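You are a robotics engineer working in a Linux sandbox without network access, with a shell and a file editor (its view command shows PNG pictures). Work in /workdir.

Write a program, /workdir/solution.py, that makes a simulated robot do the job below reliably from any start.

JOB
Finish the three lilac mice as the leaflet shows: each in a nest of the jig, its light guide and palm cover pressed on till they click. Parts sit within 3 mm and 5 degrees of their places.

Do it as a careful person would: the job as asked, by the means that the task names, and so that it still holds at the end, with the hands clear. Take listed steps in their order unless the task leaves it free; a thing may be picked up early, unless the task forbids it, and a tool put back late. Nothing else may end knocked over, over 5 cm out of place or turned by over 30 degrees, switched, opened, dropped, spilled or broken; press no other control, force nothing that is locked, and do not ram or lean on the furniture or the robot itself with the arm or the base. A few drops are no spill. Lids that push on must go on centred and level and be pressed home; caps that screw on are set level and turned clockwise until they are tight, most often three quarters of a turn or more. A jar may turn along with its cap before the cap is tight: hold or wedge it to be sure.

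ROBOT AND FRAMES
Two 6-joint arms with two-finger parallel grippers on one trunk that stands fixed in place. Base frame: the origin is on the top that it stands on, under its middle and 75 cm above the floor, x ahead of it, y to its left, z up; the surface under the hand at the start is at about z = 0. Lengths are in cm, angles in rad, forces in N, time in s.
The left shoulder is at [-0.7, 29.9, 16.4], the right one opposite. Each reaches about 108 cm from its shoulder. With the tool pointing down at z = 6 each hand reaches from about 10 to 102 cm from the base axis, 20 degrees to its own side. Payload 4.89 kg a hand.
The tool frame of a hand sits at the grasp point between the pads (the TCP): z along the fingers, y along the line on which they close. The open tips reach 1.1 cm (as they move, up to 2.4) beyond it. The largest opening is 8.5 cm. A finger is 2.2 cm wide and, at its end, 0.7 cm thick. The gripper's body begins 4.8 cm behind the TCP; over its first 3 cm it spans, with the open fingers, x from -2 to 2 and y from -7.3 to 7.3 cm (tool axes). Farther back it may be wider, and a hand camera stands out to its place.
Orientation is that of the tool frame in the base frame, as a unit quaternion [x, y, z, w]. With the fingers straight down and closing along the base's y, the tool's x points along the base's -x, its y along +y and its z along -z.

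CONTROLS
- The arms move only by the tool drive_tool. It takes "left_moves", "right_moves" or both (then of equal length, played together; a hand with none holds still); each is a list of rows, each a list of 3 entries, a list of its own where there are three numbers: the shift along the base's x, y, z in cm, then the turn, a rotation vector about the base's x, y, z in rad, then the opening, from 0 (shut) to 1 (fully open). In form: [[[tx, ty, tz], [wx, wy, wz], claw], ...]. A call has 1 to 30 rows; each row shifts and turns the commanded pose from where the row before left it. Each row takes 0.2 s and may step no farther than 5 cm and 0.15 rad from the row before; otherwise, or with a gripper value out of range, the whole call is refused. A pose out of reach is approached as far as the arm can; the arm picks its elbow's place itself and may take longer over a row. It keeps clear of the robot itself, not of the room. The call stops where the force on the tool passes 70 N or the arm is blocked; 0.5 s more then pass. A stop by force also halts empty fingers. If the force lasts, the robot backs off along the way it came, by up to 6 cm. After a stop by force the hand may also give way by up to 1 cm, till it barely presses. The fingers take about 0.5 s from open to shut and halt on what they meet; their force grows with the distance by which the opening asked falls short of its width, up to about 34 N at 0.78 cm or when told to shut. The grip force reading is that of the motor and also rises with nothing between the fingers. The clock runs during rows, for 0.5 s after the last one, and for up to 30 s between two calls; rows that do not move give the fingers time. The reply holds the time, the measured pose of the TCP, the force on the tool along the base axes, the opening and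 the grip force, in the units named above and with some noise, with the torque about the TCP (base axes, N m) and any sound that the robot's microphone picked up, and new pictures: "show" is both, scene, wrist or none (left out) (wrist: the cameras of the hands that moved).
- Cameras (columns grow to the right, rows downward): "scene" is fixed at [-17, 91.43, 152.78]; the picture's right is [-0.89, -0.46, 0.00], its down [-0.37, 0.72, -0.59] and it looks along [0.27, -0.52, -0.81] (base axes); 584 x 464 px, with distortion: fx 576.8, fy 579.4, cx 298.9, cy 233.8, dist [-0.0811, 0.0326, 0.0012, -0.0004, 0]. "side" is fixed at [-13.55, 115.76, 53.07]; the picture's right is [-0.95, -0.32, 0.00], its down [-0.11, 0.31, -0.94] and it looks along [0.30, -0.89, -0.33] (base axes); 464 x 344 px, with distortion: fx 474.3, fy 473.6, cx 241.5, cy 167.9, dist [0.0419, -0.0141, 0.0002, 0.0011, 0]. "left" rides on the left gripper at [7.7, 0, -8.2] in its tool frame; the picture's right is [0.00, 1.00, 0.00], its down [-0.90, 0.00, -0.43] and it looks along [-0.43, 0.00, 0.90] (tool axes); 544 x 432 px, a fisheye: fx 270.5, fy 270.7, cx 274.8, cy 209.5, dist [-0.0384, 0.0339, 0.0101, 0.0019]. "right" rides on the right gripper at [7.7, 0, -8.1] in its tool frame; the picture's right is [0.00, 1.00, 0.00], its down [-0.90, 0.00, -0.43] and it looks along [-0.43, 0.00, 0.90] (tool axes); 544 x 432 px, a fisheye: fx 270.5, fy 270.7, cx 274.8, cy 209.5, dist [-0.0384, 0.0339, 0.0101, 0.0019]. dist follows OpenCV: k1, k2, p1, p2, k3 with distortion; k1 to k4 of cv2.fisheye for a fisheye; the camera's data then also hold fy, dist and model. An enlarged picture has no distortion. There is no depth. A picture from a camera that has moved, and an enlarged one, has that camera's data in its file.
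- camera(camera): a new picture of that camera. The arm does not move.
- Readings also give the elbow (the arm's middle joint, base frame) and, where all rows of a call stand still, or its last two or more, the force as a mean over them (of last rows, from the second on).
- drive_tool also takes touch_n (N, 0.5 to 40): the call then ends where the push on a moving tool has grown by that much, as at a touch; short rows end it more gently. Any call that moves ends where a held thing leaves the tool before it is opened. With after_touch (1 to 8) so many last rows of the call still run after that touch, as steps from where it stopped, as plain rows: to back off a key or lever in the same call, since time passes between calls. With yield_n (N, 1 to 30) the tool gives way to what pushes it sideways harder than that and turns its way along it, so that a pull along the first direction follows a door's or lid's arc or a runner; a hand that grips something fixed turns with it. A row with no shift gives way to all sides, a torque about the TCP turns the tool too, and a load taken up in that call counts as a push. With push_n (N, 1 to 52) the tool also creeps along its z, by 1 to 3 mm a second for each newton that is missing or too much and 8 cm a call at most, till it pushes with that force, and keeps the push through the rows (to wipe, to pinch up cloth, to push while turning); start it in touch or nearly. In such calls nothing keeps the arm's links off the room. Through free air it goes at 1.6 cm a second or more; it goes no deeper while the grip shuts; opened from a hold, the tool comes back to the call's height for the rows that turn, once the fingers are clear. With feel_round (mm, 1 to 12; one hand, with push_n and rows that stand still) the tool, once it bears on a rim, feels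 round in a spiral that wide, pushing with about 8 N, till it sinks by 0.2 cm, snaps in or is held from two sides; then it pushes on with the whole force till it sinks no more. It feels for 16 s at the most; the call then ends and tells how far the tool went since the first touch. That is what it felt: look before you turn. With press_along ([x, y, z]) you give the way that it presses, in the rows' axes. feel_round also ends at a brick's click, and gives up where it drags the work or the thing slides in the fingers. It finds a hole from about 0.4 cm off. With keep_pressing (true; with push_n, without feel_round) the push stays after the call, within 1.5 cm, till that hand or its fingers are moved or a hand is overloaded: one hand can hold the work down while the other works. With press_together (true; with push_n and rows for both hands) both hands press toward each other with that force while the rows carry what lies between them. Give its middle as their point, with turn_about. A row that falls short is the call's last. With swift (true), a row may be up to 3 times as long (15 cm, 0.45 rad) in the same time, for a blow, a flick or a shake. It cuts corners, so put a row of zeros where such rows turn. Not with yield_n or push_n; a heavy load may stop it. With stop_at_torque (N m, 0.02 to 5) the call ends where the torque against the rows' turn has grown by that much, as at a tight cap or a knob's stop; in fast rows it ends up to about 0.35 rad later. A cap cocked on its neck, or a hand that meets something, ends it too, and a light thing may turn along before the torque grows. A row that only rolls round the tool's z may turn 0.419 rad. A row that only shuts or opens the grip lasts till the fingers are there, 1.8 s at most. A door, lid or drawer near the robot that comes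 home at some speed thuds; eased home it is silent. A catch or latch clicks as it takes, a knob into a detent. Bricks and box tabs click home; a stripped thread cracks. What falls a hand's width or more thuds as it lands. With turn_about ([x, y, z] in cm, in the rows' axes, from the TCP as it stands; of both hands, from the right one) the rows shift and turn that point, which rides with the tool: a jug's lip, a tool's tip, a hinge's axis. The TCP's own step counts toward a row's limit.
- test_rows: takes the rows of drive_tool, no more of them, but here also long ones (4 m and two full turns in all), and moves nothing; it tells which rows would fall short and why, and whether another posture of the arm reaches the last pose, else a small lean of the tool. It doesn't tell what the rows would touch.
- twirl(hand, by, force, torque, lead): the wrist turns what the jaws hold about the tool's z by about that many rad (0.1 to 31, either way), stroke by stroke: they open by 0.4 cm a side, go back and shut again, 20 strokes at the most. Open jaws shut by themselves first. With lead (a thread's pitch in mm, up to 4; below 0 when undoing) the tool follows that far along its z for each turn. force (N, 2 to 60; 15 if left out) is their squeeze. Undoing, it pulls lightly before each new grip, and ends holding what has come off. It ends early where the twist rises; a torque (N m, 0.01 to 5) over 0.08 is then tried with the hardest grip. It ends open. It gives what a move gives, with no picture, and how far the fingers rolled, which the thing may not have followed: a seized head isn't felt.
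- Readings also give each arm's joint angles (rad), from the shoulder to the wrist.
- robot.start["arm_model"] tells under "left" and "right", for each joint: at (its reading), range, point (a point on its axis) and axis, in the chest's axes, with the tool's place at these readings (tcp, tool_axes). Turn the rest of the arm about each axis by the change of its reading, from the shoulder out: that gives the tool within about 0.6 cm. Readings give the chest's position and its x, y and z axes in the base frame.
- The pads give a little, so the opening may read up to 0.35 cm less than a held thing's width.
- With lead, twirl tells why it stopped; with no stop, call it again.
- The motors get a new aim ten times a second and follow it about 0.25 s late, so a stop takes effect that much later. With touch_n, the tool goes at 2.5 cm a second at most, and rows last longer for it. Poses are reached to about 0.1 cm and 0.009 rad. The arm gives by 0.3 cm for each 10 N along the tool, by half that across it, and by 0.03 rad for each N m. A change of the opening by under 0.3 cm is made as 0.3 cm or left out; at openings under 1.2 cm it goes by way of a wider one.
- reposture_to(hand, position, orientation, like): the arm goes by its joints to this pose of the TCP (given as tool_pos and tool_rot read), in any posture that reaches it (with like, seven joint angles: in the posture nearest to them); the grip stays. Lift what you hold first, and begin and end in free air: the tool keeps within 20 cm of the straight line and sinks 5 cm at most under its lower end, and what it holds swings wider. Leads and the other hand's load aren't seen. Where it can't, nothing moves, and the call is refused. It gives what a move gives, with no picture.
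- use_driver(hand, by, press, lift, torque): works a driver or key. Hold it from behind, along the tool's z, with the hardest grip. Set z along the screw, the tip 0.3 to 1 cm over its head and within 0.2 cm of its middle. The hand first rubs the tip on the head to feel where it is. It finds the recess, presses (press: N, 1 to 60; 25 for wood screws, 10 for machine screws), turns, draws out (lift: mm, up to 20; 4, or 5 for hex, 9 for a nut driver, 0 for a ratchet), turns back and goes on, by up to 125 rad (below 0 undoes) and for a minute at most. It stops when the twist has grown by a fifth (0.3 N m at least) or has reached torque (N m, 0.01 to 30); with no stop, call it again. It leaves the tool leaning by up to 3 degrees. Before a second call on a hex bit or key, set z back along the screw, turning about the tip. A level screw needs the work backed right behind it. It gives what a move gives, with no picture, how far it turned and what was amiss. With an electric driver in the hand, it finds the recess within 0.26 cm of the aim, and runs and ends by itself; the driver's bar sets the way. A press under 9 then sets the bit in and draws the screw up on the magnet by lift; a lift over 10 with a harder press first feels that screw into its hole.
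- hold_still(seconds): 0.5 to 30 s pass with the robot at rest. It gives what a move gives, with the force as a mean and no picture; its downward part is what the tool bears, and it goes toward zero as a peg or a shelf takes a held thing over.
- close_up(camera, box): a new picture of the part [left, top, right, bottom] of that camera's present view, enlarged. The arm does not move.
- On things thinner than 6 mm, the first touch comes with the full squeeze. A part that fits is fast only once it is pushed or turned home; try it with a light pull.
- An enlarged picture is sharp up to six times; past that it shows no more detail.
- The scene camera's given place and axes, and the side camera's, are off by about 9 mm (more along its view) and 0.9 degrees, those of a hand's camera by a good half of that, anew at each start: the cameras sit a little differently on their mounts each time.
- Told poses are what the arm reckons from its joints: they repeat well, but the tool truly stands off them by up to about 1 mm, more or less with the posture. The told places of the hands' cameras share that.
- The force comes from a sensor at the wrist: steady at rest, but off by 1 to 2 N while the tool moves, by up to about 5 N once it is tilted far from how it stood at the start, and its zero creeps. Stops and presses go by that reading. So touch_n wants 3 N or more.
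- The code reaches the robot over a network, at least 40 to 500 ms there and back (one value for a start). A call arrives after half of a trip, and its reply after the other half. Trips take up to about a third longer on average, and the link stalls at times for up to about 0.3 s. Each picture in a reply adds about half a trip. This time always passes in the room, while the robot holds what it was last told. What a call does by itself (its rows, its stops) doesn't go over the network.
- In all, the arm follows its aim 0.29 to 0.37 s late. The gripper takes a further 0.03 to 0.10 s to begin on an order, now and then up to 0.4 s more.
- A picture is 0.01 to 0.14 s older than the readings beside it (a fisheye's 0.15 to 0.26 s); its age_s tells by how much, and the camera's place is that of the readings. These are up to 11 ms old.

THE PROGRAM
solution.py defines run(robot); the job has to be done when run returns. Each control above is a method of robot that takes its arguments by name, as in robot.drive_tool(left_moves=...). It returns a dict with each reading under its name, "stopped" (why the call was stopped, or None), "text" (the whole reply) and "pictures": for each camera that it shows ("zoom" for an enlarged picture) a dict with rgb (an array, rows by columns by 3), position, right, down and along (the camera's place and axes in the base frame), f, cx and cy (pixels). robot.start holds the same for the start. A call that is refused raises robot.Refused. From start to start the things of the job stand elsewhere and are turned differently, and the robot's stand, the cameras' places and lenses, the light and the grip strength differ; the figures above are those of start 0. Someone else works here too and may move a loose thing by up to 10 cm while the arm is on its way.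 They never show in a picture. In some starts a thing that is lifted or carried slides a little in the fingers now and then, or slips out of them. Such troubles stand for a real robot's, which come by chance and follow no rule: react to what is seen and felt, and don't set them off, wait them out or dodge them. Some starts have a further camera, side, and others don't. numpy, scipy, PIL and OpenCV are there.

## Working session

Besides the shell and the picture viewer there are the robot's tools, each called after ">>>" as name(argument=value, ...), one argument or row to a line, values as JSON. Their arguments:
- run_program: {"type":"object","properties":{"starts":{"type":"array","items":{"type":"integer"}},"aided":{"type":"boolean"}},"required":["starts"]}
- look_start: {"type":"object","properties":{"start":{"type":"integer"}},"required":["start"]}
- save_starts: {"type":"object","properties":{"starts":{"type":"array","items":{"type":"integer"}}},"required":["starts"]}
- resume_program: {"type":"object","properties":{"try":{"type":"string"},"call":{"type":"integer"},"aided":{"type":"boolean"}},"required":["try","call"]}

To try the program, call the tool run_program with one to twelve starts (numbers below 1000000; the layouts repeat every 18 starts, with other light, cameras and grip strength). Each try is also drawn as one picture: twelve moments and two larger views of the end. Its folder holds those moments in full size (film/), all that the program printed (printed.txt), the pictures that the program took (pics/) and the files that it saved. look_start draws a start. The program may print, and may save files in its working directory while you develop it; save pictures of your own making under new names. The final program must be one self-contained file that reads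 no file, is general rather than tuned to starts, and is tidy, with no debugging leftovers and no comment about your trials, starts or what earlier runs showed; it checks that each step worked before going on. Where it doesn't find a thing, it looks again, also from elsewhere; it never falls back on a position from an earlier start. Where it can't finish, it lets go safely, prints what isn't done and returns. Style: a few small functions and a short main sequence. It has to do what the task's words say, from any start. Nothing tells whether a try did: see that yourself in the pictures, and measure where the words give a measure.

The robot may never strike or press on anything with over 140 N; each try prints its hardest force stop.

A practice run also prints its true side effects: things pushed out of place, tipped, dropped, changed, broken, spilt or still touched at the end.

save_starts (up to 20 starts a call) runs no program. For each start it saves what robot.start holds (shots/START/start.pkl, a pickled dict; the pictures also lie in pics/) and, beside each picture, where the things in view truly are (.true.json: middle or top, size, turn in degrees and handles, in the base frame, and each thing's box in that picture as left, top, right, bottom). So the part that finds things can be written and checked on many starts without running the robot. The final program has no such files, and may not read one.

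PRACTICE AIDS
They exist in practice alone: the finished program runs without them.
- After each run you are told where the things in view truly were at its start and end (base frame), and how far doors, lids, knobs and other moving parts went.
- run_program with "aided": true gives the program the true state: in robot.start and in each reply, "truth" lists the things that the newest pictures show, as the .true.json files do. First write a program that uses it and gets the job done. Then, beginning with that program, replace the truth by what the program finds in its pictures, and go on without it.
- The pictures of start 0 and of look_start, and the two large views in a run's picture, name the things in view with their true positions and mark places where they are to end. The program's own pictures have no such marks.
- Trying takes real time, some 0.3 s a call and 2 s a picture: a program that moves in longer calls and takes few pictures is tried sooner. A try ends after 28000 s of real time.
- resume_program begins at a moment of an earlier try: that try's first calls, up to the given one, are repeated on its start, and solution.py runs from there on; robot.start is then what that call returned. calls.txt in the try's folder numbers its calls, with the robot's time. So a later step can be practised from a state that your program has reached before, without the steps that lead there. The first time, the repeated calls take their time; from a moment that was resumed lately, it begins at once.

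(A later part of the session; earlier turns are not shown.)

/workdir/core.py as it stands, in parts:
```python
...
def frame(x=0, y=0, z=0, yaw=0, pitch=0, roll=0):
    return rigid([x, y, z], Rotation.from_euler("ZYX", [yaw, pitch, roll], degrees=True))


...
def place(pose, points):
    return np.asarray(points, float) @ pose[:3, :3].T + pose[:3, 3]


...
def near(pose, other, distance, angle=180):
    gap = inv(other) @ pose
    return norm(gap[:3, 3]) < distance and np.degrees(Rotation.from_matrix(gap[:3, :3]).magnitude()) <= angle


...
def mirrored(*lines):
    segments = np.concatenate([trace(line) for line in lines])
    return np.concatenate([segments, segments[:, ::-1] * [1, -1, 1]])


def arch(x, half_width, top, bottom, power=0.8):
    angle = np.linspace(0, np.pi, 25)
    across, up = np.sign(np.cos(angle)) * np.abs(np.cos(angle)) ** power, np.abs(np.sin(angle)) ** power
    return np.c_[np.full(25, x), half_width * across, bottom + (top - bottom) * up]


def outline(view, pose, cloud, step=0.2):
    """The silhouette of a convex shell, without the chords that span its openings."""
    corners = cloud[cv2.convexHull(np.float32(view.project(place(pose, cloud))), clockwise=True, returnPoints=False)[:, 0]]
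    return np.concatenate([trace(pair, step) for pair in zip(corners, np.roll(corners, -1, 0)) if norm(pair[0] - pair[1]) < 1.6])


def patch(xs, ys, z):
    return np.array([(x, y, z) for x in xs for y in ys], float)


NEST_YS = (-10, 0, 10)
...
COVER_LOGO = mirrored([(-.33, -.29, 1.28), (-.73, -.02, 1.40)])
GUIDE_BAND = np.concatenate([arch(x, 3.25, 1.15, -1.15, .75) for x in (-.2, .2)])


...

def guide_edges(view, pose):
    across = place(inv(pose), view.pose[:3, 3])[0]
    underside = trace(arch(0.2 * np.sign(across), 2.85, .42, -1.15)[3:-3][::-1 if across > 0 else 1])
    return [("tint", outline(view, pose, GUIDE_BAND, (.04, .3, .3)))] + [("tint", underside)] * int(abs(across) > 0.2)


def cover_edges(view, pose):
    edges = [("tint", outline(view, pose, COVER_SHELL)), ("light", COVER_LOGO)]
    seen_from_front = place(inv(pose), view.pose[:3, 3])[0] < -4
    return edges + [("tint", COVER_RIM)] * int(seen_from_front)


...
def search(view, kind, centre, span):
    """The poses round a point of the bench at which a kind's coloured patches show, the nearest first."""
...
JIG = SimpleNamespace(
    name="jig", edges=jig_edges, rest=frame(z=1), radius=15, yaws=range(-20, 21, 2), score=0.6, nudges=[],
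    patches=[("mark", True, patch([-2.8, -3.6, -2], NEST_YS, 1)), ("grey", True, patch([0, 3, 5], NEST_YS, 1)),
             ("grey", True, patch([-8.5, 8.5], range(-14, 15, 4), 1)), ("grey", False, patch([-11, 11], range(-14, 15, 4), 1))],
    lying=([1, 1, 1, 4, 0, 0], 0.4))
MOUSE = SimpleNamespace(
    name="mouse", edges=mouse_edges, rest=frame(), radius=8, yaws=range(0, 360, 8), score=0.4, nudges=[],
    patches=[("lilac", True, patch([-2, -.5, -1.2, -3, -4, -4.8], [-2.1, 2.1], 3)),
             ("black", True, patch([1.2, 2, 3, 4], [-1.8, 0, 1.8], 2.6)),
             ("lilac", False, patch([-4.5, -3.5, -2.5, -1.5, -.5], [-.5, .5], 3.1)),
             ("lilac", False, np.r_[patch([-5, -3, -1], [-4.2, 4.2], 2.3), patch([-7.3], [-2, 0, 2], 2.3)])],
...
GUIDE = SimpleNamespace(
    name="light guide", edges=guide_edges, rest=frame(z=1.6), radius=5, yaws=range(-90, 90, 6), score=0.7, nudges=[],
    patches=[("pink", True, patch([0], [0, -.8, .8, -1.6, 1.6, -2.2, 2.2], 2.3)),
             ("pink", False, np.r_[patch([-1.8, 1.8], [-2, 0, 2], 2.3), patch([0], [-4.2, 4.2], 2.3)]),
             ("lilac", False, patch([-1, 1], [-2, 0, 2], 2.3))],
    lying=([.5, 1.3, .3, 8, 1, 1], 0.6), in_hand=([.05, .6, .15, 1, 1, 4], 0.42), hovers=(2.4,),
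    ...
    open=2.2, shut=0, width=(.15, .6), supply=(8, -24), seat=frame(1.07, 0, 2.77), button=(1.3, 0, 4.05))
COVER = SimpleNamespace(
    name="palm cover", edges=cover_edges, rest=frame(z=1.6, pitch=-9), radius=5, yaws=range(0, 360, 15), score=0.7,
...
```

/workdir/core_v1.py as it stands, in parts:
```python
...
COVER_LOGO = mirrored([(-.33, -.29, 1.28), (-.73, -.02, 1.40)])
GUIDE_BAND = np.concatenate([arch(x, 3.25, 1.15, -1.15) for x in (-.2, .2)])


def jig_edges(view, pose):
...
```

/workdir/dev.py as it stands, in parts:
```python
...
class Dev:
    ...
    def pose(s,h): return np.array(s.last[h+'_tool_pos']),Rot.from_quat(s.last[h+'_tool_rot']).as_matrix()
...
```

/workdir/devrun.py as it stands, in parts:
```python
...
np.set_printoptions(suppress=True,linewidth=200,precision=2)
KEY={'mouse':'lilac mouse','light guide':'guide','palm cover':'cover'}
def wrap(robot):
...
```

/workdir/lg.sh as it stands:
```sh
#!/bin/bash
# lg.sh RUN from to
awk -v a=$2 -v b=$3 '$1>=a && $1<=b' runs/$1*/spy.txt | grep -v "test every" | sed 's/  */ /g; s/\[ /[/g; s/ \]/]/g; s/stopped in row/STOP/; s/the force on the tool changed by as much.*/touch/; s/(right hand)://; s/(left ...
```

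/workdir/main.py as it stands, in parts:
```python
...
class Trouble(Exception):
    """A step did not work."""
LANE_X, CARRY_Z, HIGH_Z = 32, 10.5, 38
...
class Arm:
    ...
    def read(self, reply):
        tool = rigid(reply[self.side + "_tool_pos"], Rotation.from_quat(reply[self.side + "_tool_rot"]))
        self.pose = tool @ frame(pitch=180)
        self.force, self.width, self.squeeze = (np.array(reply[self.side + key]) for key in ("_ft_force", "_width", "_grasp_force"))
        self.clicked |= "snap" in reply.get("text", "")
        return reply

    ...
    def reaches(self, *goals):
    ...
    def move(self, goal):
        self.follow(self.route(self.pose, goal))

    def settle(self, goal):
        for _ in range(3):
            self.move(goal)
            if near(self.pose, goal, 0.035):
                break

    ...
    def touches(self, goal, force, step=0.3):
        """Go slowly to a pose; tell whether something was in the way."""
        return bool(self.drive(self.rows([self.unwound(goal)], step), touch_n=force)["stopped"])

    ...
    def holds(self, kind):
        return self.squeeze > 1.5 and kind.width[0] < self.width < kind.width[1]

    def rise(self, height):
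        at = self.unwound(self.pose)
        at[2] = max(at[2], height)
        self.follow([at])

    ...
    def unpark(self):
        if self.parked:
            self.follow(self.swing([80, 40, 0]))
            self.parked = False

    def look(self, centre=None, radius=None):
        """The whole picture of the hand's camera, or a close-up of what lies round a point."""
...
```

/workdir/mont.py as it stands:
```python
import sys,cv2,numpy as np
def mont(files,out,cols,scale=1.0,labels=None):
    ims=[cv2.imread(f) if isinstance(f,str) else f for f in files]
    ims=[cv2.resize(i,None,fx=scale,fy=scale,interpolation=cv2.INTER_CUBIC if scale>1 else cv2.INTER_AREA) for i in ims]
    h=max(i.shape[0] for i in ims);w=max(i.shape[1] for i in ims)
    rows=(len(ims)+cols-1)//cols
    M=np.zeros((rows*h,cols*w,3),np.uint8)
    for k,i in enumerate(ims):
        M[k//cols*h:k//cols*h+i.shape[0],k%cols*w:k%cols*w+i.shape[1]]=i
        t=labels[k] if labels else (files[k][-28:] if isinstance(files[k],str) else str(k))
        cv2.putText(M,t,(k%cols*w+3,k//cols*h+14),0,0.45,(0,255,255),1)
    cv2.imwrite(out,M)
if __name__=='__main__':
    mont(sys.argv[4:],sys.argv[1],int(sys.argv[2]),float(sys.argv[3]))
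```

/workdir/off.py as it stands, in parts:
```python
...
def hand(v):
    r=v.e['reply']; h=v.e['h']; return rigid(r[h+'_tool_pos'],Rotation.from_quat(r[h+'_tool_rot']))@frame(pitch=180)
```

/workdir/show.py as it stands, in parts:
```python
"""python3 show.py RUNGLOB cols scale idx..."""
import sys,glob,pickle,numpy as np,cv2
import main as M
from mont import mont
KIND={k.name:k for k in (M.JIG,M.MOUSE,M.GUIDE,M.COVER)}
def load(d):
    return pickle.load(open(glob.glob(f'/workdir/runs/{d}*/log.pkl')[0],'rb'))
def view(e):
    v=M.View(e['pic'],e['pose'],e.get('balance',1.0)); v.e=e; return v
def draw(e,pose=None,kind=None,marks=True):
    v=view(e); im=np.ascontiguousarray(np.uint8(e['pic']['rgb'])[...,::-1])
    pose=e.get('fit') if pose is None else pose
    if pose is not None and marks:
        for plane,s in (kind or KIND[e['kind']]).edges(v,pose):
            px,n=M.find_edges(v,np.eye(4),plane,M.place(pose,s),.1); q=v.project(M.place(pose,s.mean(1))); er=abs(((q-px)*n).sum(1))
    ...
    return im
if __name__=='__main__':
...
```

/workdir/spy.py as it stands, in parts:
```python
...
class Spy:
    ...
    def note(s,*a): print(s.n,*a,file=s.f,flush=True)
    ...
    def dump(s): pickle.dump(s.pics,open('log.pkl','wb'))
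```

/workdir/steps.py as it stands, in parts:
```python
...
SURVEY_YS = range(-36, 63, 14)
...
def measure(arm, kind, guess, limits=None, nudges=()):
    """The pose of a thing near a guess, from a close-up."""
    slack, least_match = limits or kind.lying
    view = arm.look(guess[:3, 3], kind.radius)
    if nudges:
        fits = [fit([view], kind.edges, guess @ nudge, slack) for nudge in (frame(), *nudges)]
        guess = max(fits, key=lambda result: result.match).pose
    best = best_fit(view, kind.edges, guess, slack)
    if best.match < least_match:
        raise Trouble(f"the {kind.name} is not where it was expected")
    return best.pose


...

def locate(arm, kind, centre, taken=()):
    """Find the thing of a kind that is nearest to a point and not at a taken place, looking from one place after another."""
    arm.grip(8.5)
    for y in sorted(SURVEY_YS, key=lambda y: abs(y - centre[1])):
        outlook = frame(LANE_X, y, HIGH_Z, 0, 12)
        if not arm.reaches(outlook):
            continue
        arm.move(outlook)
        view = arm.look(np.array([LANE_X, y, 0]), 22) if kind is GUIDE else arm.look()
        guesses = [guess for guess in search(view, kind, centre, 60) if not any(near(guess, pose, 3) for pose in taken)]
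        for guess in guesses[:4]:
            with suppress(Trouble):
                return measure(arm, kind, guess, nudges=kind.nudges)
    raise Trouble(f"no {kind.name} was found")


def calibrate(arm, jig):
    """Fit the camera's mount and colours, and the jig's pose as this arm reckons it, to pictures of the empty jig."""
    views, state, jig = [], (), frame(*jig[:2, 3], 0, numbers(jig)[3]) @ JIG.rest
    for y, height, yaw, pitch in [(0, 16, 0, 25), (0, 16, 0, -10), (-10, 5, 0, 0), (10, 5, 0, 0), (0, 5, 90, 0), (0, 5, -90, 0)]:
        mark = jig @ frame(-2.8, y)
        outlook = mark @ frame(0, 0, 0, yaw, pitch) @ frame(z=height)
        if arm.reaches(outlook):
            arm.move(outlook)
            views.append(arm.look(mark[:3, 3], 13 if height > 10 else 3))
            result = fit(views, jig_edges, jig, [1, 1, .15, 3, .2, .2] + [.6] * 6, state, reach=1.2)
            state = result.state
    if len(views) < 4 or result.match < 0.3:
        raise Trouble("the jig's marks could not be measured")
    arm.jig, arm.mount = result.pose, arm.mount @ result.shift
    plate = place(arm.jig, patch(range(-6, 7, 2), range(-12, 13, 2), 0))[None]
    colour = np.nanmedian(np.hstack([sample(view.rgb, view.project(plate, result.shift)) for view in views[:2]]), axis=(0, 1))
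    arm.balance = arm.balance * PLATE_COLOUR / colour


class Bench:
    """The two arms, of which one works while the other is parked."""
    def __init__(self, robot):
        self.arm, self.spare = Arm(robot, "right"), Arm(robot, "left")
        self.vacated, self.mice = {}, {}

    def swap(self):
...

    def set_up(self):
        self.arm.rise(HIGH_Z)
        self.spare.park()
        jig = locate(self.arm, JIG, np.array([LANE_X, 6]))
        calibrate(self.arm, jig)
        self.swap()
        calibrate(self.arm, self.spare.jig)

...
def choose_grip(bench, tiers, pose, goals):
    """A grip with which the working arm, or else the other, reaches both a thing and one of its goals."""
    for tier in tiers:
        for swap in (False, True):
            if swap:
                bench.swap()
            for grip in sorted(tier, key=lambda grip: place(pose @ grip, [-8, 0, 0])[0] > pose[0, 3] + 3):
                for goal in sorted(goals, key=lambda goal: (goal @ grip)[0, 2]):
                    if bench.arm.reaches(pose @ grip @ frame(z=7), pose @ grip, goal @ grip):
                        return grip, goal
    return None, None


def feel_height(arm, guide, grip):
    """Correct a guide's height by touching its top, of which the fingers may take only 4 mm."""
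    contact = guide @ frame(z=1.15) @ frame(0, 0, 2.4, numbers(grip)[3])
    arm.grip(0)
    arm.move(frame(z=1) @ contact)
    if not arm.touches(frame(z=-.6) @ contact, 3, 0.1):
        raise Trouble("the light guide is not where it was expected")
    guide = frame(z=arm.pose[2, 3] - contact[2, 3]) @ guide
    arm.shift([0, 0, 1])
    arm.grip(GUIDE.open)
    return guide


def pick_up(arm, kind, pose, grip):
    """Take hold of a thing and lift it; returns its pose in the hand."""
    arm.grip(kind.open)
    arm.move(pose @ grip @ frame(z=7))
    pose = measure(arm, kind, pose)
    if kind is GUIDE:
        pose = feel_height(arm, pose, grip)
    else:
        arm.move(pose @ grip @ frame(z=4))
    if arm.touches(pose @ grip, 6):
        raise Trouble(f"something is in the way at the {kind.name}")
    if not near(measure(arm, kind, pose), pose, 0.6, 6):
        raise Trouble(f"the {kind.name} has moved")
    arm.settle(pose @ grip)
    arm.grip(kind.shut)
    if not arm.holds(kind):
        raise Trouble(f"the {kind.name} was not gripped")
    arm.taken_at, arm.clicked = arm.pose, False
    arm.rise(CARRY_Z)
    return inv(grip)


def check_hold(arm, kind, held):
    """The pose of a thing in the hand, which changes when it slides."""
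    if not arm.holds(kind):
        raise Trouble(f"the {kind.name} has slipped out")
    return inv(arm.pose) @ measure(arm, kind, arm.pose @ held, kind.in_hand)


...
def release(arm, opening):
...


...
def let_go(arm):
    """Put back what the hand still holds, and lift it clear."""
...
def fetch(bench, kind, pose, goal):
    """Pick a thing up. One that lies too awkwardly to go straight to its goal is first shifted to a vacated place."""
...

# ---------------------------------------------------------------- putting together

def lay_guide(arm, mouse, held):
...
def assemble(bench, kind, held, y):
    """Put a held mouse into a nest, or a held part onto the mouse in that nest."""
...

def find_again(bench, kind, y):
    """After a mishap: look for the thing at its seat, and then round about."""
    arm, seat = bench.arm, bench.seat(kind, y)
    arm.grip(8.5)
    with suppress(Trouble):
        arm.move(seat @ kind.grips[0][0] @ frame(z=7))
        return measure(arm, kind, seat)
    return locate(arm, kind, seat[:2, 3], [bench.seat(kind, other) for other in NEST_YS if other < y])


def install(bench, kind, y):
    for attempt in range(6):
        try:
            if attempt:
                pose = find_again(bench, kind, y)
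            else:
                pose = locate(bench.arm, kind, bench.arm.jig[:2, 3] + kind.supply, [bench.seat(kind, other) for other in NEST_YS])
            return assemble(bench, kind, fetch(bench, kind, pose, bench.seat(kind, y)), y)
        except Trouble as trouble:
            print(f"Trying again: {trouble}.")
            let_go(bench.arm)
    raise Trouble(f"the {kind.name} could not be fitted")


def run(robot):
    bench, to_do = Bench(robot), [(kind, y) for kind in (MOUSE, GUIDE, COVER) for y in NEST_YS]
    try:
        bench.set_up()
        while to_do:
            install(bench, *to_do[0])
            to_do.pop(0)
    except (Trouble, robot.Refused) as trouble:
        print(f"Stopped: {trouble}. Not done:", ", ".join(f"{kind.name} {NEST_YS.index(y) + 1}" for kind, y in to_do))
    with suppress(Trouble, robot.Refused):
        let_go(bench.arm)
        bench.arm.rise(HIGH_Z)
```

View /workdir/v/a.png

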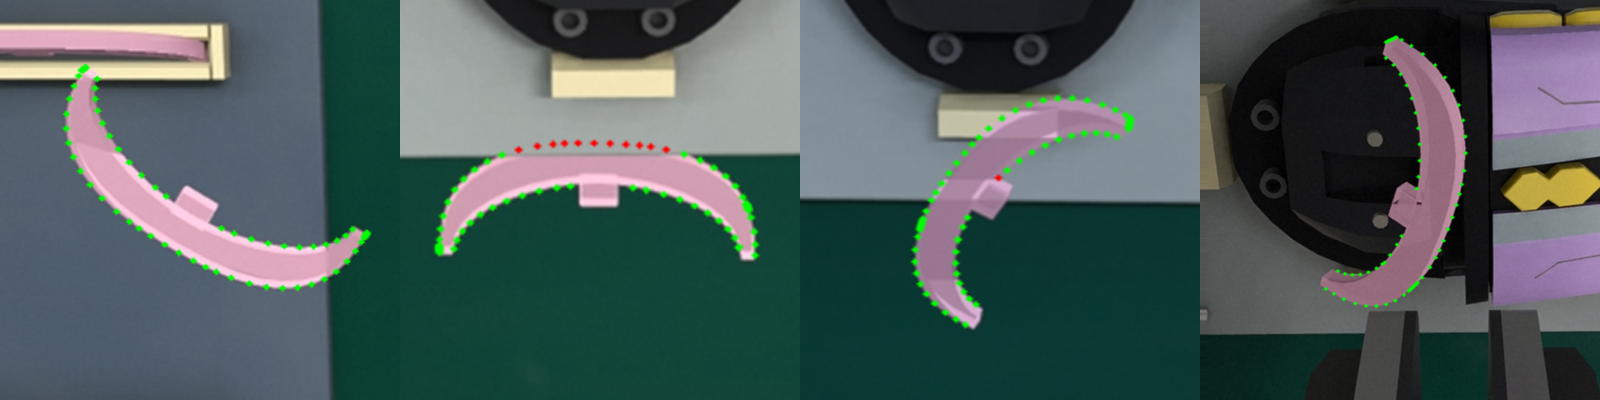

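```bash
cd /workdir && mkdir -p keep && cp main.py keep/v2_fallback.py && python3 - <<'E'
s=open('core.py').read()
s=s.replace('''GUIDE_BAND = np.concatenate([arch(x, 3.25, 1.15, -1.15, .75) for x in (-.2, .2)])
''','''GUIDE_BAND = np.concatenate([arch(x, 3.25, 1.15, -1.15) for x in (-.2, .2)])
GUIDE_UNDERSIDE = mirrored(arch(0, 2.97, .41, -1.15, 1)[:12])
''')
a=s.index('def guide_edges'); b=s.index('def cover_edges')
s=s[:a]+'''def guide_edges(view, pose):
    eye, (starts, ends) = place(inv(pose), view.pose[:3, 3]), GUIDE_UNDERSIDE.swapaxes(0, 1)
    side = 1 if eye[0] > 0 else -1
    rim = np.where(np.cross(ends - starts, eye - starts)[:, 0] > 0, -.2, .2)
    underside = GUIDE_UNDERSIDE[:, ::-side] + rim[:, None, None] * [side, 0, 0]
    return [("tint", outline(view, pose, GUIDE_BAND, (.04, .3, .3)))] + [("tint", underside)] * int(abs(eye[0]) > 0.2)


'''+s[b:]
s=s.replace('''COVER = SimpleNamespace(''','''FALLEN = SimpleNamespace(
    name="fallen light guide", edges=guide_edges, rest=frame(z=1.5, pitch=-90), radius=5, yaws=range(0, 360, 8), score=0.7,
    nudges=[frame(0, 0, 0, yaw, pitch) for yaw in (-30, 0, 30) for pitch in (-35, 0, 35)],
    patches=[("pink", True, np.r_[patch([-.7], [0, -.8, .8], 1.5), patch([-.5], [-1.6, 1.6], 1.5),
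                                  patch([-.1], [-2.3, 2.3], 1.5), patch([.4], [-2.8, 2.8], 1.5)]),
             ("pink", False, patch([.9, 1.6], [-1.3, 0, 1.3], 1.5)),
             ("pink", False, np.r_[patch([-2], [-2, 0, 2], 1.5), patch([-1], [-3.6, 3.6], 1.5)])],
    lying=([2, 1, 1, 15, 15, 8], 0.7), in_hand=([.2, .4, .4, 6, 6, 6], 0.45), hovers=(2.4,),
    grips=[[frame(-.5, 2.4 * side, 0, 0, 90) @ frame(0, 0, 2.4, 53 * side) for side in (1, -1)]], steep=[],
    open=2.2, shut=0, width=(.6, 1.5))
COVER = SimpleNamespace(''')
open('core.py','w').write(s)
E
cat core.py arm.py steps.py > main.py
cat > t6.py <<'E'
from show import *
from main import *
import time
np.set_printoptions(suppress=True,precision=2,linewidth=200)
for r in ['025_start11','025_start14','023_start11','023_start16','021_start4']:
    L=load(r); k=0
    for i,e in enumerate(L):
        if 'pose' not in e or 'kind' in e or e['pose'][2,3]<35 or 'zoom' not in str(e['pic'].keys())+'zoom' or e['pic'].get('model')=='fisheye': continue
        T=[t for t in (e['truth'] or []) if 'guide' in t['name'] and t['tilt']>20]
        if not T or k>5: continue
        k+=1; v=view(e); t0=time.time(); G=search(v,FALLEN,np.array(T[0]['centre']),60)
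        print(r,i,'cam y',v.pose[1,3].round(),[(t['centre'],t['tilt']) for t in T],'n',len(G),[g[:2,3] for g in G[:3]],round(time.time()-t0,1))
E
python3 t6.py
```

```text
025_start11 67 cam y -22.0 [([31.8, -30.8, 0.9], 102)] n 3 [array([ 31.77, -30.67]), array([ 29.3 , -35.05]), array([ 37.05, -33.58])] 0.2
025_start11 77 cam y -22.0 [([47.8, -20.2, 0.2], 90), ([31.8, -30.8, 0.9], 102)] n 3 [array([ 47.26, -20.14]), array([ 31.84, -30.68]), array([34.05,  0.01])] 0.1
025_start11 82 cam y -8.0 [([47.8, -20.2, 0.2], 90), ([31.8, -30.8, 0.9], 102)] n 2 [array([ 47.25, -19.87]), array([ 32.19, -29.52])] 0.2
025_start11 85 cam y -36.0 [([47.8, -20.2, 0.2], 90), ([31.8, -30.8, 0.9], 102)] n 2 [array([ 47.31, -20.56]), array([ 31.81, -30.8 ])] 0.2
025_start11 89 cam y 6.0 [([47.8, -20.2, 0.2], 90), ([31.8, -30.8, 0.9], 102)] n 2 [array([33.67, -9.08]), array([33.38,  0.97])] 0.2
025_start11 91 cam y 20.0 [([47.8, -20.2, 0.2], 90), ([31.8, -30.8, 0.9], 102)] n 0 [] 0.2
025_start14 44 cam y -8.0 [([41.3, -15.1, 1.4], 78)] n 4 [array([ 41.38, -14.68]), array([ 31.16, -12.94]), array([30.92, -3.1 ])] 0.2
025_start14 50 cam y -8.0 [([41.3, -15.1, 1.4], 78)] n 5 [array([ 41.36, -14.71]), array([ 29.78, -13.41]), array([ 31.55, -28.48])] 0.2
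025_start14 55 cam y -22.0 [([41.3, -15.1, 1.4], 78)] n 2 [array([ 41.3 , -14.82]), array([ 31.55, -28.48])] 0.1
025_start14 66 cam y -22.0 [([41.3, -15.1, 1.4], 78)] n 4 [array([ 41.3 , -14.82]), array([ 34.05, -13.6 ]), array([ 32.05, -17.1 ])] 0.1
025_start14 69 cam y -8.0 [([41.3, -15.1, 1.4], 78)] n 4 [array([ 41.36, -14.71]), array([ 34.05, -15.6 ]), array([ 31.42, -12.47])] 0.1
025_start14 72 cam y 6.0 [([41.3, -15.1, 1.4], 78)] n 4 [array([ 41.4 , -14.65]), array([ 33.55, -15.85]), array([30.88, -3.2 ])] 0.1
023_start16 61 cam y 6.0 [([39.8, 10.3, 4.3], 62)] n 3 [array([40.51,  9.92]), array([39.3 ,  0.05]), array([ 39.27, -10.68])] 0.2
023_start16 64 cam y 20.0 [([39.8, 10.3, 4.3], 62)] n 2 [array([40.3,  9.3]), array([39.3 , -0.01])] 0.1
023_start16 66 cam y -8.0 [([39.8, 10.3, 4.3], 62)] n 3 [array([40.43, 11.05]), array([39.28,  0.22]), array([40.05, -9.95])] 0.1
023_start16 68 cam y 34.0 [([39.8, 10.3, 4.3], 62)] n 1 [array([40.8, 11.3])] 0.1
023_start16 71 cam y -22.0 [([39.8, 10.3, 4.3], 62)] n 2 [array([39.3 ,  0.13]), array([39.55, -9.95])] 0.1
023_start16 72 cam y 48.0 [([39.8, 10.3, 4.3], 62)] n 0 [] 0.1
```

```bash
cd /workdir && python3 - <<'E'
s=open('steps.py').read()
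s=s.replace('''    if best.match < least_match:
''','''    if best.match < least_match or kind is FALLEN and not limits and best.pose[2, 0] < 0.7:
''')
a=s.index('def locate'); b=s.index('def calibrate')
s=s[:a]+'''def locate(arm, kinds, centre, taken=()):
    """The kind and pose of the thing nearest to a point and not at a taken place, looking from one place after another."""
    arm.grip(8.5)
    for y in sorted(SURVEY_YS, key=lambda y: abs(y - centre[1])):
        outlook = frame(LANE_X, y, HIGH_Z, 0, 12)
        if not arm.reaches(outlook):
            continue
        arm.move(outlook)
        view = arm.look(np.array([LANE_X, y, 0]), 22) if GUIDE in kinds else arm.look()
        for kind in kinds:
            guesses = [guess for guess in search(view, kind, centre, 60) if not any(near(guess, pose, 3) for pose in taken)]
            for guess in guesses[:4]:
                with suppress(Trouble):
                    return kind, measure(arm, kind, guess, nudges=kind.nudges)
    raise Trouble(f"no {kind.name} was found")


'''+s[b:]
s=s.replace("jig = locate(self.arm, JIG, np.array([LANE_X, 6]))","_, jig = locate(self.arm, [JIG], np.array([LANE_X, 6]))")
s=s.replace("self.vacated, self.mice = {}, {}","self.vacated, self.mice, self.tried = {}, {}, []")
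s=s.replace('''            for grip in sorted(tier, key=lambda grip: place(pose @ grip, [-8, 0, 0])[0] > pose[0, 3] + 3):
''','''            for grip in sorted(tier, key=drawbacks):
''')
s=s.replace('''    for tier in tiers:
        for swap''','''    def drawbacks(grip):
        camera_outwards = place(pose @ grip, [-8, 0, 0])[0] > pose[0, 3] + 3
        return sum(near(pose @ grip, other, 0.6, 5) for other in bench.tried), camera_outwards

    for tier in tiers:
        for swap''')
s=s.replace('''                        return grip, goal
''','''                        bench.tried.append(pose @ grip)
                        return grip, goal
''')
a=s.index('def feel_height'); b=s.index('def check_hold')
s=s[:a]+'''def feel_height(arm, guide, grip):
    """Correct a guide's height by touching its top, of which the fingers may take only 4 mm."""
    contact = guide @ grip @ frame(z=.43)
    arm.grip(0)
    arm.move(contact @ frame(z=1))
    if not arm.touches(contact @ frame(z=-.6), 3, 0.1):
        raise Trouble("the light guide is not where it was expected")
    guide = guide @ frame(z=(inv(contact) @ arm.pose)[2, 3])
    arm.move(arm.pose @ frame(z=1))
    arm.grip(GUIDE.open)
    return guide


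def take_hold(arm, kind, pose, grip):
    arm.grip(kind.open)
    arm.move(pose @ grip @ frame(z=7))
    pose = measure(arm, kind, pose)
    if kind is GUIDE:
        pose = feel_height(arm, pose, grip)
    else:
        arm.move(pose @ grip @ frame(z=4))
    blocked = arm.touches(pose @ grip, 6)
    if not near(arm.pose @ inv(grip), measure(arm, kind, pose), 0.6, 8):
        raise Trouble(f"the {kind.name} is not between the fingers")
    if not blocked:
        arm.settle(pose @ grip)
    arm.grip(kind.shut)
    if not arm.holds(kind):
        raise Trouble(f"the {kind.name} was not gripped")
    arm.taken_at, arm.clicked = arm.pose, False


def pick_up(arm, kind, pose, grip):
    """Take hold of a thing and lift it; returns its pose in the hand."""
    take_hold(arm, kind, pose, grip)
    arm.rise(CARRY_Z)
    return inv(grip)


'''+s[b:]
s=s.replace('''# ---------------------------------------------------------------- putting together
''','''def rescue(bench, pose):
    """Lift a fallen guide by its shoulder and pass it to the other hand, which takes it by its faces."""
    for _ in range(2):
        meeting = frame(26, 0, 16, 90 * bench.arm.sign, -45)
        grip, _ = choose_grip(bench, FALLEN.grips, pose, [meeting])
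        if grip is not None:
            break
    else:
        raise Trouble("the fallen light guide is out of reach")
    giver, taker = bench.arm, bench.spare
    held = check_hold(giver, FALLEN, pick_up(giver, FALLEN, pose, grip))
    giver.move(meeting @ inv(held))
    pose = giver.pose @ check_hold(giver, FALLEN, held)
    taker.unpark()
    grip = min(GUIDE.grips[0], key=lambda grip: -(pose @ grip)[0, 0])
    take_hold(taker, GUIDE, pose, grip)
    release(giver, FALLEN.open)
    bench.swap()
    return inv(grip)


# ---------------------------------------------------------------- putting together
''')
a=s.index('def find_again'); b=s.index('def run(')
s=s[:a]+'''def find_again(bench, kind, y):
    """After a mishap: look for the thing at its seat, and then round about."""
    arm, seat = bench.arm, bench.seat(kind, y)
    arm.grip(8.5)
    with suppress(Trouble):
        arm.move(seat @ kind.grips[0][0] @ frame(z=7))
        return kind, measure(arm, kind, seat)
    kinds = [FALLEN, GUIDE] if kind is GUIDE else [kind]
    return locate(arm, kinds, seat[:2, 3], [bench.seat(kind, other) for other in NEST_YS if other < y])


def install(bench, kind, y):
    for attempt in range(6):
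        try:
            if attempt:
                found, pose = find_again(bench, kind, y)
            else:
                found, pose = locate(bench.arm, [kind], bench.arm.jig[:2, 3] + kind.supply, [bench.seat(kind, other) for other in NEST_YS])
            held = rescue(bench, pose) if found is FALLEN else fetch(bench, kind, pose, bench.seat(kind, y))
            return assemble(bench, kind, held, y)
        except Trouble as trouble:
            print(f"Trying again: {trouble}.")
            let_go(bench.arm)
    raise Trouble(f"the {kind.name} could not be fitted")


'''+s[b:]
open('steps.py','w').write(s)
s=open('devrun.py').read()
s=s.replace("KEY={'mouse'","KEY={'fallen light guide':'guide','mouse'")
s+='''
def save(R,b,name=None):
    rs=b.arm.robot; b.arm.robot=b.spare.robot=None
    pickle.dump(b,open(name or f'bench{R.n}.pkl','wb')); b.arm.robot=b.spare.robot=rs; R.note('SAVED')
def restore(R,path):
    b=pickle.load(open(path,'rb'))
    for a in (b.arm,b.spare): a.robot=R; a.read(R.start)
    return b
'''
open('devrun.py','w').write(s)
E
cat core.py arm.py steps.py > main.py
cat > exp2.py <<'E'
import devrun, main as M, numpy as np
from main import *
def f(R):
    b=Bench(R); b.set_up(); install(b,MOUSE,0)
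    _,pose=locate(b.arm,[GUIDE],b.arm.jig[:2,3]+GUIDE.supply)
    held=fetch(b,GUIDE,pose,b.seat(GUIDE,0)); a=b.arm
    a.move(frame(b.arm.jig[0,3]-13,-8,7,0,0)@frame(yaw=20)@GUIDE.grips[0][0]); release(a,2.2); a.rise(20)
    devrun.save(R,b)
    for _ in range(2):
        a=b.arm; s=a.sign
        for x in (22,26,30):
          for z in (12,16,22):
            H=frame(x,0,z,90*s,-45); T=frame(x,0,z,-90*s,-45)
            R.note('REACH',a.side,x,z,[a.reaches(H@g@frame(z=7),H@g) for g in FALLEN.grips[0]],[a.reaches(T@g@frame(z=7),T@g) for g in GUIDE.grips[0]])
        b.swap()
    devrun.save(R,b)
    k,pose=locate(b.arm,[FALLEN,GUIDE],np.array([20,-8]))
    held=rescue(b,pose); assemble(b,GUIDE,held,0)
def run(robot): devrun.run(robot,f)
E
echo "import sys; sys.path.insert(0,'/workdir'); from exp2 import run" > solution.py; python3 -c "import solution"
```

```text
(no output)
```

>>> run_program(
  starts=[0,1],
  aided=true,
)

```text
start 0: the program ran to its end; ended at 312 s after 195 calls; force stops 1, the hardest at 70 N; side effects: none; picture: runs/027_start0/film.png
truly, at the start (base frame, cm): bare lilac mouse middle [26.8, 18.0, 1.9], turned -22.0 degrees; bare lilac mouse middle [42.2, 19.2, 1.9], turned -19.0 degrees; bare lilac mouse middle [23.6, 35.3, 1.9], turned 176.0 degrees; pink light guide middle [28.8, -33.8, 1.6], turned -90.0 degrees; lilac palm cover middle [28.0, -43.6, 1.6], turned -89.0 degrees; pink light guide middle [37.0, -33.8, 1.6], turned -90.0 degrees; lilac palm cover middle [36.7, -42.6, 1.6], turned -92.0 degrees; pink light guide middle [45.2, -33.8, 1.6], turned -90.0 degrees; lilac palm cover middle [45.7, -42.6, 1.6], turned -82.0 degrees; left mouse button middle [43.1, 16.1, 2.7], turned to -0.0 degrees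 (shut 0.0, open 1.0); yellow speed button middle [41.9, 18.3, 3.4], slid to -0.0 (shut 0.0, open 0.1); scroll wheel middle [41.1, 16.0, 2.4], turned to -0.0 degrees (shut 0.0, open 360.0); yellow thumb button middle [44.7, 17.0, 2.2], slid to -0.0 (shut 0.0, open 0.1); leaflet middle [65.3, -10.2, 13.3], turned -90.0 degrees; right mouse button middle [39.6, 17.3, 2.7], turned to -0.0 degrees (shut 0.0, open 1.0); yellow thumb button middle [29.2, 15.7, 2.2], slid to -0.0 (shut 0.0, open 0.1)
truly, at the end (base frame, cm): bare lilac mouse middle [26.8, 18.0, 1.9], turned -22.0 degrees; bare lilac mouse middle [37.7, -10.0, 2.9], turned -90.0 degrees; bare lilac mouse middle [23.6, 35.3, 1.9], turned 176.0 degrees; pink light guide middle [28.8, -33.8, 1.6], turned -90.0 degrees; lilac palm cover middle [28.0, -43.6, 1.6], turned -89.0 degrees; pink light guide middle [37.0, -33.8, 1.6], turned -90.0 degrees; lilac palm cover middle [36.7, -42.6, 1.6], turned -92.0 degrees; pink light guide middle [24.1, -8.0, 1.2], turned -71.0 degrees; lilac palm cover middle [45.7, -42.6, 1.6], turned -82.0 degrees; right mouse button middle [35.1, -8.2, 3.7], turned to -0.0 degrees (shut 0.0, open 1.0); left mouse button middle [35.1, -11.8, 3.7], turned to -0.0 degrees (shut 0.0, open 1.0); left mouse button middle [27.5, 14.9, 2.7], turned to -0.0 degrees (shut 0.0, open 1.0); yellow speed button middle [26.4, 17.1, 3.4], slid to -0.0 (shut 0.0, open 0.1); right mouse button middle [24.1, 16.2, 2.7], turned to -0.0 degrees (shut 0.0, open 1.0); leaflet middle [68.4, -10.5, 13.3], turned -95.0 degrees; yellow speed button middle [23.7, 36.2, 3.4], slid to -0.0 (shut 0.0, open 0.1)
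truly, parts that move: left mouse button turns from 0 (shut) to 1 (open) degrees: -0 at the start, -0 to -0 on the way, -0 at the end; yellow speed button slides from 0 (shut) to 1 (open) mm: -0 at the start, -0 to -0 on the way, -0 at the end; scroll wheel turns from 0 (shut) to 360 (open) degrees: -0 at the start, -0 to -0 on the way, -0 at the end; yellow thumb button slides from 0 (shut) to 1 (open) mm: -0 at the start, -0 to -0 on the way, -0 at the end; right mouse button turns from 0 (shut) to 1 (open) degrees: -0 at the start, -0 to -0 on the way, -0 at the end; right mouse button turns from 0 (shut) to 1 (open) degrees: -0 at the start, -0 to -0 on the way, -0 at the end; right mouse button turns from 0 (shut) to 1 (open) degrees: -0 at the start, -0 to -0 on the way, -0 at the end; right mouse button turns from 0 (shut) to 1 (open) degrees: -0 at the start, -0 to -0 on the way, -0 at the end
on the tool passed its limit at 70 N (the readings are from after the stop); the commanded pose is now the measured one

calls 195 pics 28 t 312.2 real 356

start 1: the program ran to its end; ended at 293 s after 197 calls; force stops 0; side effects: none; picture: runs/027_start1/film.png
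truly, at the start (base frame, cm): bare lilac mouse middle [31.9, 17.0, 1.9], turned -62.0 degrees; bare lilac mouse middle [18.2, 31.6, 1.9], turned 66.0 degrees; bare lilac mouse middle [37.8, 37.4, 1.9], turned 176.0 degrees; pink light guide middle [23.8, -28.8, 1.6], turned -90.0 degrees; lilac palm cover middle [24.5, -37.3, 1.6], turned -87.0 degrees; pink light guide middle [32.0, -28.8, 1.6], turned -90.0 degrees; lilac palm cover middle [31.9, -37.4, 1.6], turned -93.0 degrees; pink light guide middle [40.2, -28.8, 1.6], turned -90.0 degrees; lilac palm cover middle [39.4, -38.0, 1.6], turned -83.0 degrees; leaflet middle [58.0, -10.0, 13.3], turned -82.0 degrees; yellow thumb button middle [32.3, 13.7, 2.2], slid to -0.0 (shut 0.0, open 0.1); yellow speed button middle [31.1, 16.5, 3.4], slid to -0.0 (shut 0.0, open 0.1); left mouse button middle [30.4, 14.1, 2.7], turned to -0.0 degrees (shut 0.0, open 1.0); scroll wheel middle [28.9, 15.3, 2.4], turned to -0.0 degrees (shut 0.0, open 360.0); right mouse button middle [28.7, 17.3, 2.7], turned to -0.0 degrees (shut 0.0, open 1.0); yellow speed button middle [37.9, 38.4, 3.4], slid to -0.0 (shut 0.0, open 0.1)
truly, at the end (base frame, cm): bare lilac mouse middle [32.7, -5.0, 2.9], turned -90.0 degrees; bare lilac mouse middle [18.2, 31.6, 1.9], turned 66.0 degrees; bare lilac mouse middle [37.8, 37.4, 1.9], turned 176.0 degrees; pink light guide middle [23.8, -28.8, 1.6], turned -90.0 degrees; lilac palm cover middle [24.5, -37.3, 1.6], turned -87.0 degrees; pink light guide middle [32.0, -28.8, 1.6], turned -90.0 degrees; lilac palm cover middle [31.9, -37.4, 1.6], turned -93.0 degrees; pink light guide middle [19.1, -8.0, 1.2], turned -71.0 degrees; lilac palm cover middle [39.4, -38.0, 1.6], turned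 -83.0 degrees; yellow speed button middle [31.7, -5.0, 4.4], slid to -0.0 (shut 0.0, open 0.1); left mouse button middle [30.0, -6.8, 3.7], turned to -0.0 degrees (shut 0.0, open 1.0); scroll wheel middle [29.2, -5.0, 3.4], turned to -0.0 degrees (shut 0.0, open 360.0); right mouse button middle [30.1, -3.1, 3.7], turned to -0.0 degrees (shut 0.0, open 1.0); leaflet middle [58.3, -9.8, 13.3], turned -83.0 degrees; right mouse button middle [19.9, 28.9, 2.7], turned to -0.0 degrees (shut 0.0, open 1.0); scroll wheel middle [21.3, 30.2, 2.4], turned to -0.0 degrees (shut 0.0, open 360.0)
truly, parts that move: yellow thumb button slides from 0 (shut) to 1 (open) mm: -0 at the start, -0 to -0 on the way, -0 at the end; yellow speed button slides from 0 (shut) to 1 (open) mm: -0 at the start, -0 to -0 on the way, -0 at the end; left mouse button turns from 0 (shut) to 1 (open) degrees: -0 at the start, -0 to -0 on the way, -0 at the end; scroll wheel turns from 0 (shut) to 360 (open) degrees: -0 at the start, -0 to -0 on the way, -0 at the end; right mouse button turns from 0 (shut) to 1 (open) degrees: -0 at the start, -0 to -0 on the way, -0 at the end; left mouse button turns from 0 (shut) to 1 (open) degrees: -0 at the start, -0 to -0 on the way, -0 at the end; left mouse button turns from 0 (shut) to 1 (open) degrees: -0 at the start, -0 to -0 on the way, -0 at the end; right mouse button turns from 0 (shut) to 1 (open) degrees: -0 at the start, -0 to -0 on the way, -0 at the end
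pped in row 24 (left hand): the arm was blocked (hand on something outside); the commanded pose is now the measured one

calls 197 pics 31 t 292.8 real 351
```

```bash
cd /workdir && grep -h REACH runs/027_start0/spy.txt; ./lg.sh 027_start0 170 200 170; ./lg.sh 027_start1 172 200 170
```

```text
110 REACH left 22 12 [False, True] [True, True]
114 REACH left 22 16 [False, True] [True, True]
118 REACH left 22 22 [False, True] [True, True]
122 REACH left 26 12 [False, True] [True, True]
126 REACH left 26 16 [False, True] [True, True]
130 REACH left 26 22 [False, True] [True, True]
134 REACH left 30 12 [True, True] [True, True]
138 REACH left 30 16 [True, True] [True, True]
142 REACH left 30 22 [True, True] [True, True]
150 REACH right 22 12 [True, False] [True, True]
154 REACH right 22 16 [True, False] [True, True]
158 REACH right 22 22 [True, False] [True, True]
162 REACH right 26 12 [True, False] [True, True]
166 REACH right 26 16 [True, False] [True, True]
170 REACH right 26 22 [True, False] [True, True]
174 REACH right 30 12 [True, True] [True, True]
178 REACH right 30 16 [True, True] [True, True]
182 REACH right 30 22 [True, True] [True, True]
170 REACH right 26 22 [True, False] [True, True]
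174 REACH right 30 12 [True, True] [True, True]
178 REACH right 30 16 [True, True] [True, True]
182 REACH right 30 22 [True, True] [True, True]
183 r 4 t 277.0 p [45.92, -42.0, 38.01] F [-0.1, 0.3, -0.2] w 8.5 g 0.1 
184 r 4 t 278.8 p [46.02, -41.96, 38.0] F [0.2, 0.0, 0.1] w 8.5 g 0.1 
185 r 27 t 285.2 p [-13.99, -76.68, 38.01] F [0.1, 0.1, 0.9] w 8.5 g 0.1 
186 l 27 t 291.6 p [46.0, 42.01, 37.95] F [0.2, 0.4, 0.3] w 2.2 g 0.0 
186 SAVED
187 l 4 t 293.8 p [46.0, 42.01, 37.95] F [0.3, 0.4, -0.2] w 8.5 g 0.0 
189 l 25 t 300.2 p [31.98, -7.94, 37.99] F [0.3, 0.6, 0.1] w 8.5 g 0.1 
191 M locate l guide #26 m=0.99 NONE at [24.08 -7.78 2.69 -159.95] d [1.19 -0.3 0.52 -68.62 -81.36 41.37] err [-0.02 0.22 1.49] -179.0 tilt 0
192 M locate l guide #27 m=1.00 at [24.15 -8.05 1.41 19.5] d [-0.15 0.02 -0.19 -0.17 -0.05 -0.01] err [0.05 -0.05 0.21] 0.5 tilt 0
194 l 4 t 305.1 p [31.98, -7.94, 37.99] F [0.4, 0.3, 0.2] w 2.24 g 0.1 
195 l 30 t 312.2 p [33.39, -7.48, 6.82] F [1.5, -1.3, 7.4] w 2.2 g 0.1 the left forearm leant on something, up to 24 N  STOP 30  the force on the tool passed its limit at
195 Traceback (most recent call last):
173 REACH right 30 12 [True, True] [True, True]
177 REACH right 30 16 [True, True] [True, True]
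181 REACH right 30 22 [True, True] [True, True]
182 r 4 t 255.0 p [46.03, -41.99, 37.98] F [0.0, -0.1, -0.5] w 8.51 g 0.0 
183 r 4 t 256.7 p [46.03, -41.99, 37.98] F [-0.6, 0.1, 0.1] w 8.51 g 0.1 
184 r 27 t 262.9 p [-14.02, -76.6, 38.0] F [0.0, 0.4, 0.2] w 8.51 g 0.1 
185 l 27 t 269.3 p [46.01, 41.98, 37.99] F [-0.6, -1.2, 0.3] w 2.2 g 0.0 
185 SAVED
186 l 4 t 271.4 p [46.01, 41.99, 37.99] F [-0.4, -1.1, 0.1] w 8.47 g 0.0 
188 l 26 t 277.8 p [32.05, -7.94, 37.96] F [-1.1, -0.5, -0.5] w 8.47 g 0.0 
190 M locate l guide #26 m=0.99 NONE at [19.18 -7.96 1.14 19.48] d [-0.36 0.03 0.56 86.32 88.4 84.2] err [0.08 0.04 -0.06] 0.5 tilt 0
191 M locate l guide #27 m=0.96 NONE at [23.91 -29.05 1.06 179.98] d [-0.44 0.68 0.41 -1.35 89.24 -3.84] err [0.11 -0.25 -0.54] 180.0 tilt 0
192 M locate l guide #28 m=0.69 NONE at [32.22 -28.25 1. 1.51] d [-0.5 -0. 0.47 -7.32 -78.32 13.5] err [0.22 0.55 -0.6] 1.5 tilt 0
193 M locate l guide #29 m=0.34 NONE at [53.24 3.06 1.96 147.85] d [0.46 0.82 0.81 69.78 -40.04 -29.48] err [34.14 11.06 0.76] 128.8 tilt 0
194 M locate l guide #30 m=1.00 at [19.21 -8.01 1.29 19.28] d [-0.22 0.03 -0.31 -0.62 -0.05 0.02] err [0.11 -0.01 0.09] 0.3 tilt 0
196 l 4 t 287.3 p [32.04, -7.94, 37.96] F [-1.2, -0.5, -0.3] w 2.2 g 0.1 
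197 l 30 t 292.8 p [32.05, -7.55, 16.13] F [-1.7, -0.5, -1.8] w 2.2 g 0.1 the left wrist leant on something, up to 28 N stops so far: 1 STOP 24  the arm was blocked (hand
197 Traceback (most recent call last):
```

View /workdir/runs/027_start0/film.png

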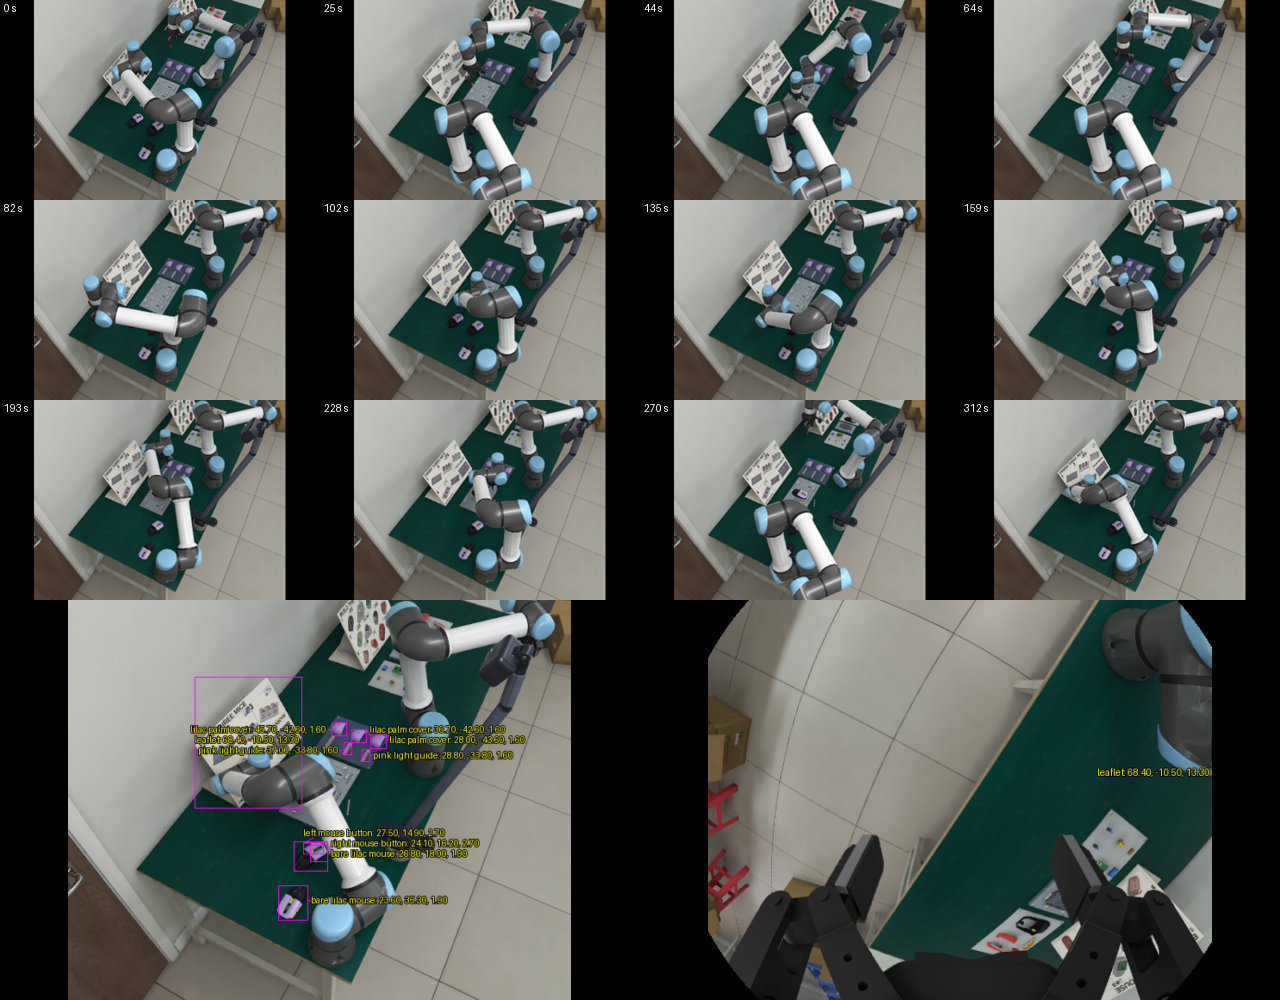

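```bash
cd /workdir && python3 - <<'E'
s=open('steps.py').read()
s=s.replace("frame(26, 0, 16, 90 * bench.arm.sign, -45)","frame(30, 0, 17, 90 * bench.arm.sign, -45)")
s=s.replace("                    if bench.arm.reaches(pose @ grip @","                    if (pose @ grip)[2, 2] > 0.7 and bench.arm.reaches(pose @ grip @")
open('steps.py','w').write(s)
E
cat core.py arm.py steps.py > main.py
cat > exp2.py <<'E'
import devrun, main as M, numpy as np
from main import *
def f(R):
    b=devrun.restore(R,'/workdir/runs/027_start0/bench186.pkl')
    k,pose=locate(b.arm,[GUIDE],np.array([20,-8]))
    held=fetch(b,GUIDE,pose,b.seat(GUIDE,0)); a=b.arm
    a.move(frame(b.arm.jig[0,3]-14,-8,4,20,-35)@GUIDE.grips[0][0]); release(a,2.2); a.rise(20)
    devrun.save(R,b)
    k,pose=locate(b.arm,[FALLEN],np.array([20,-8]))
    held=rescue(b,pose); devrun.save(R,b); assemble(b,GUIDE,held,0)
def run(robot): devrun.run(robot,f)
E
```

```text
(no output)
```

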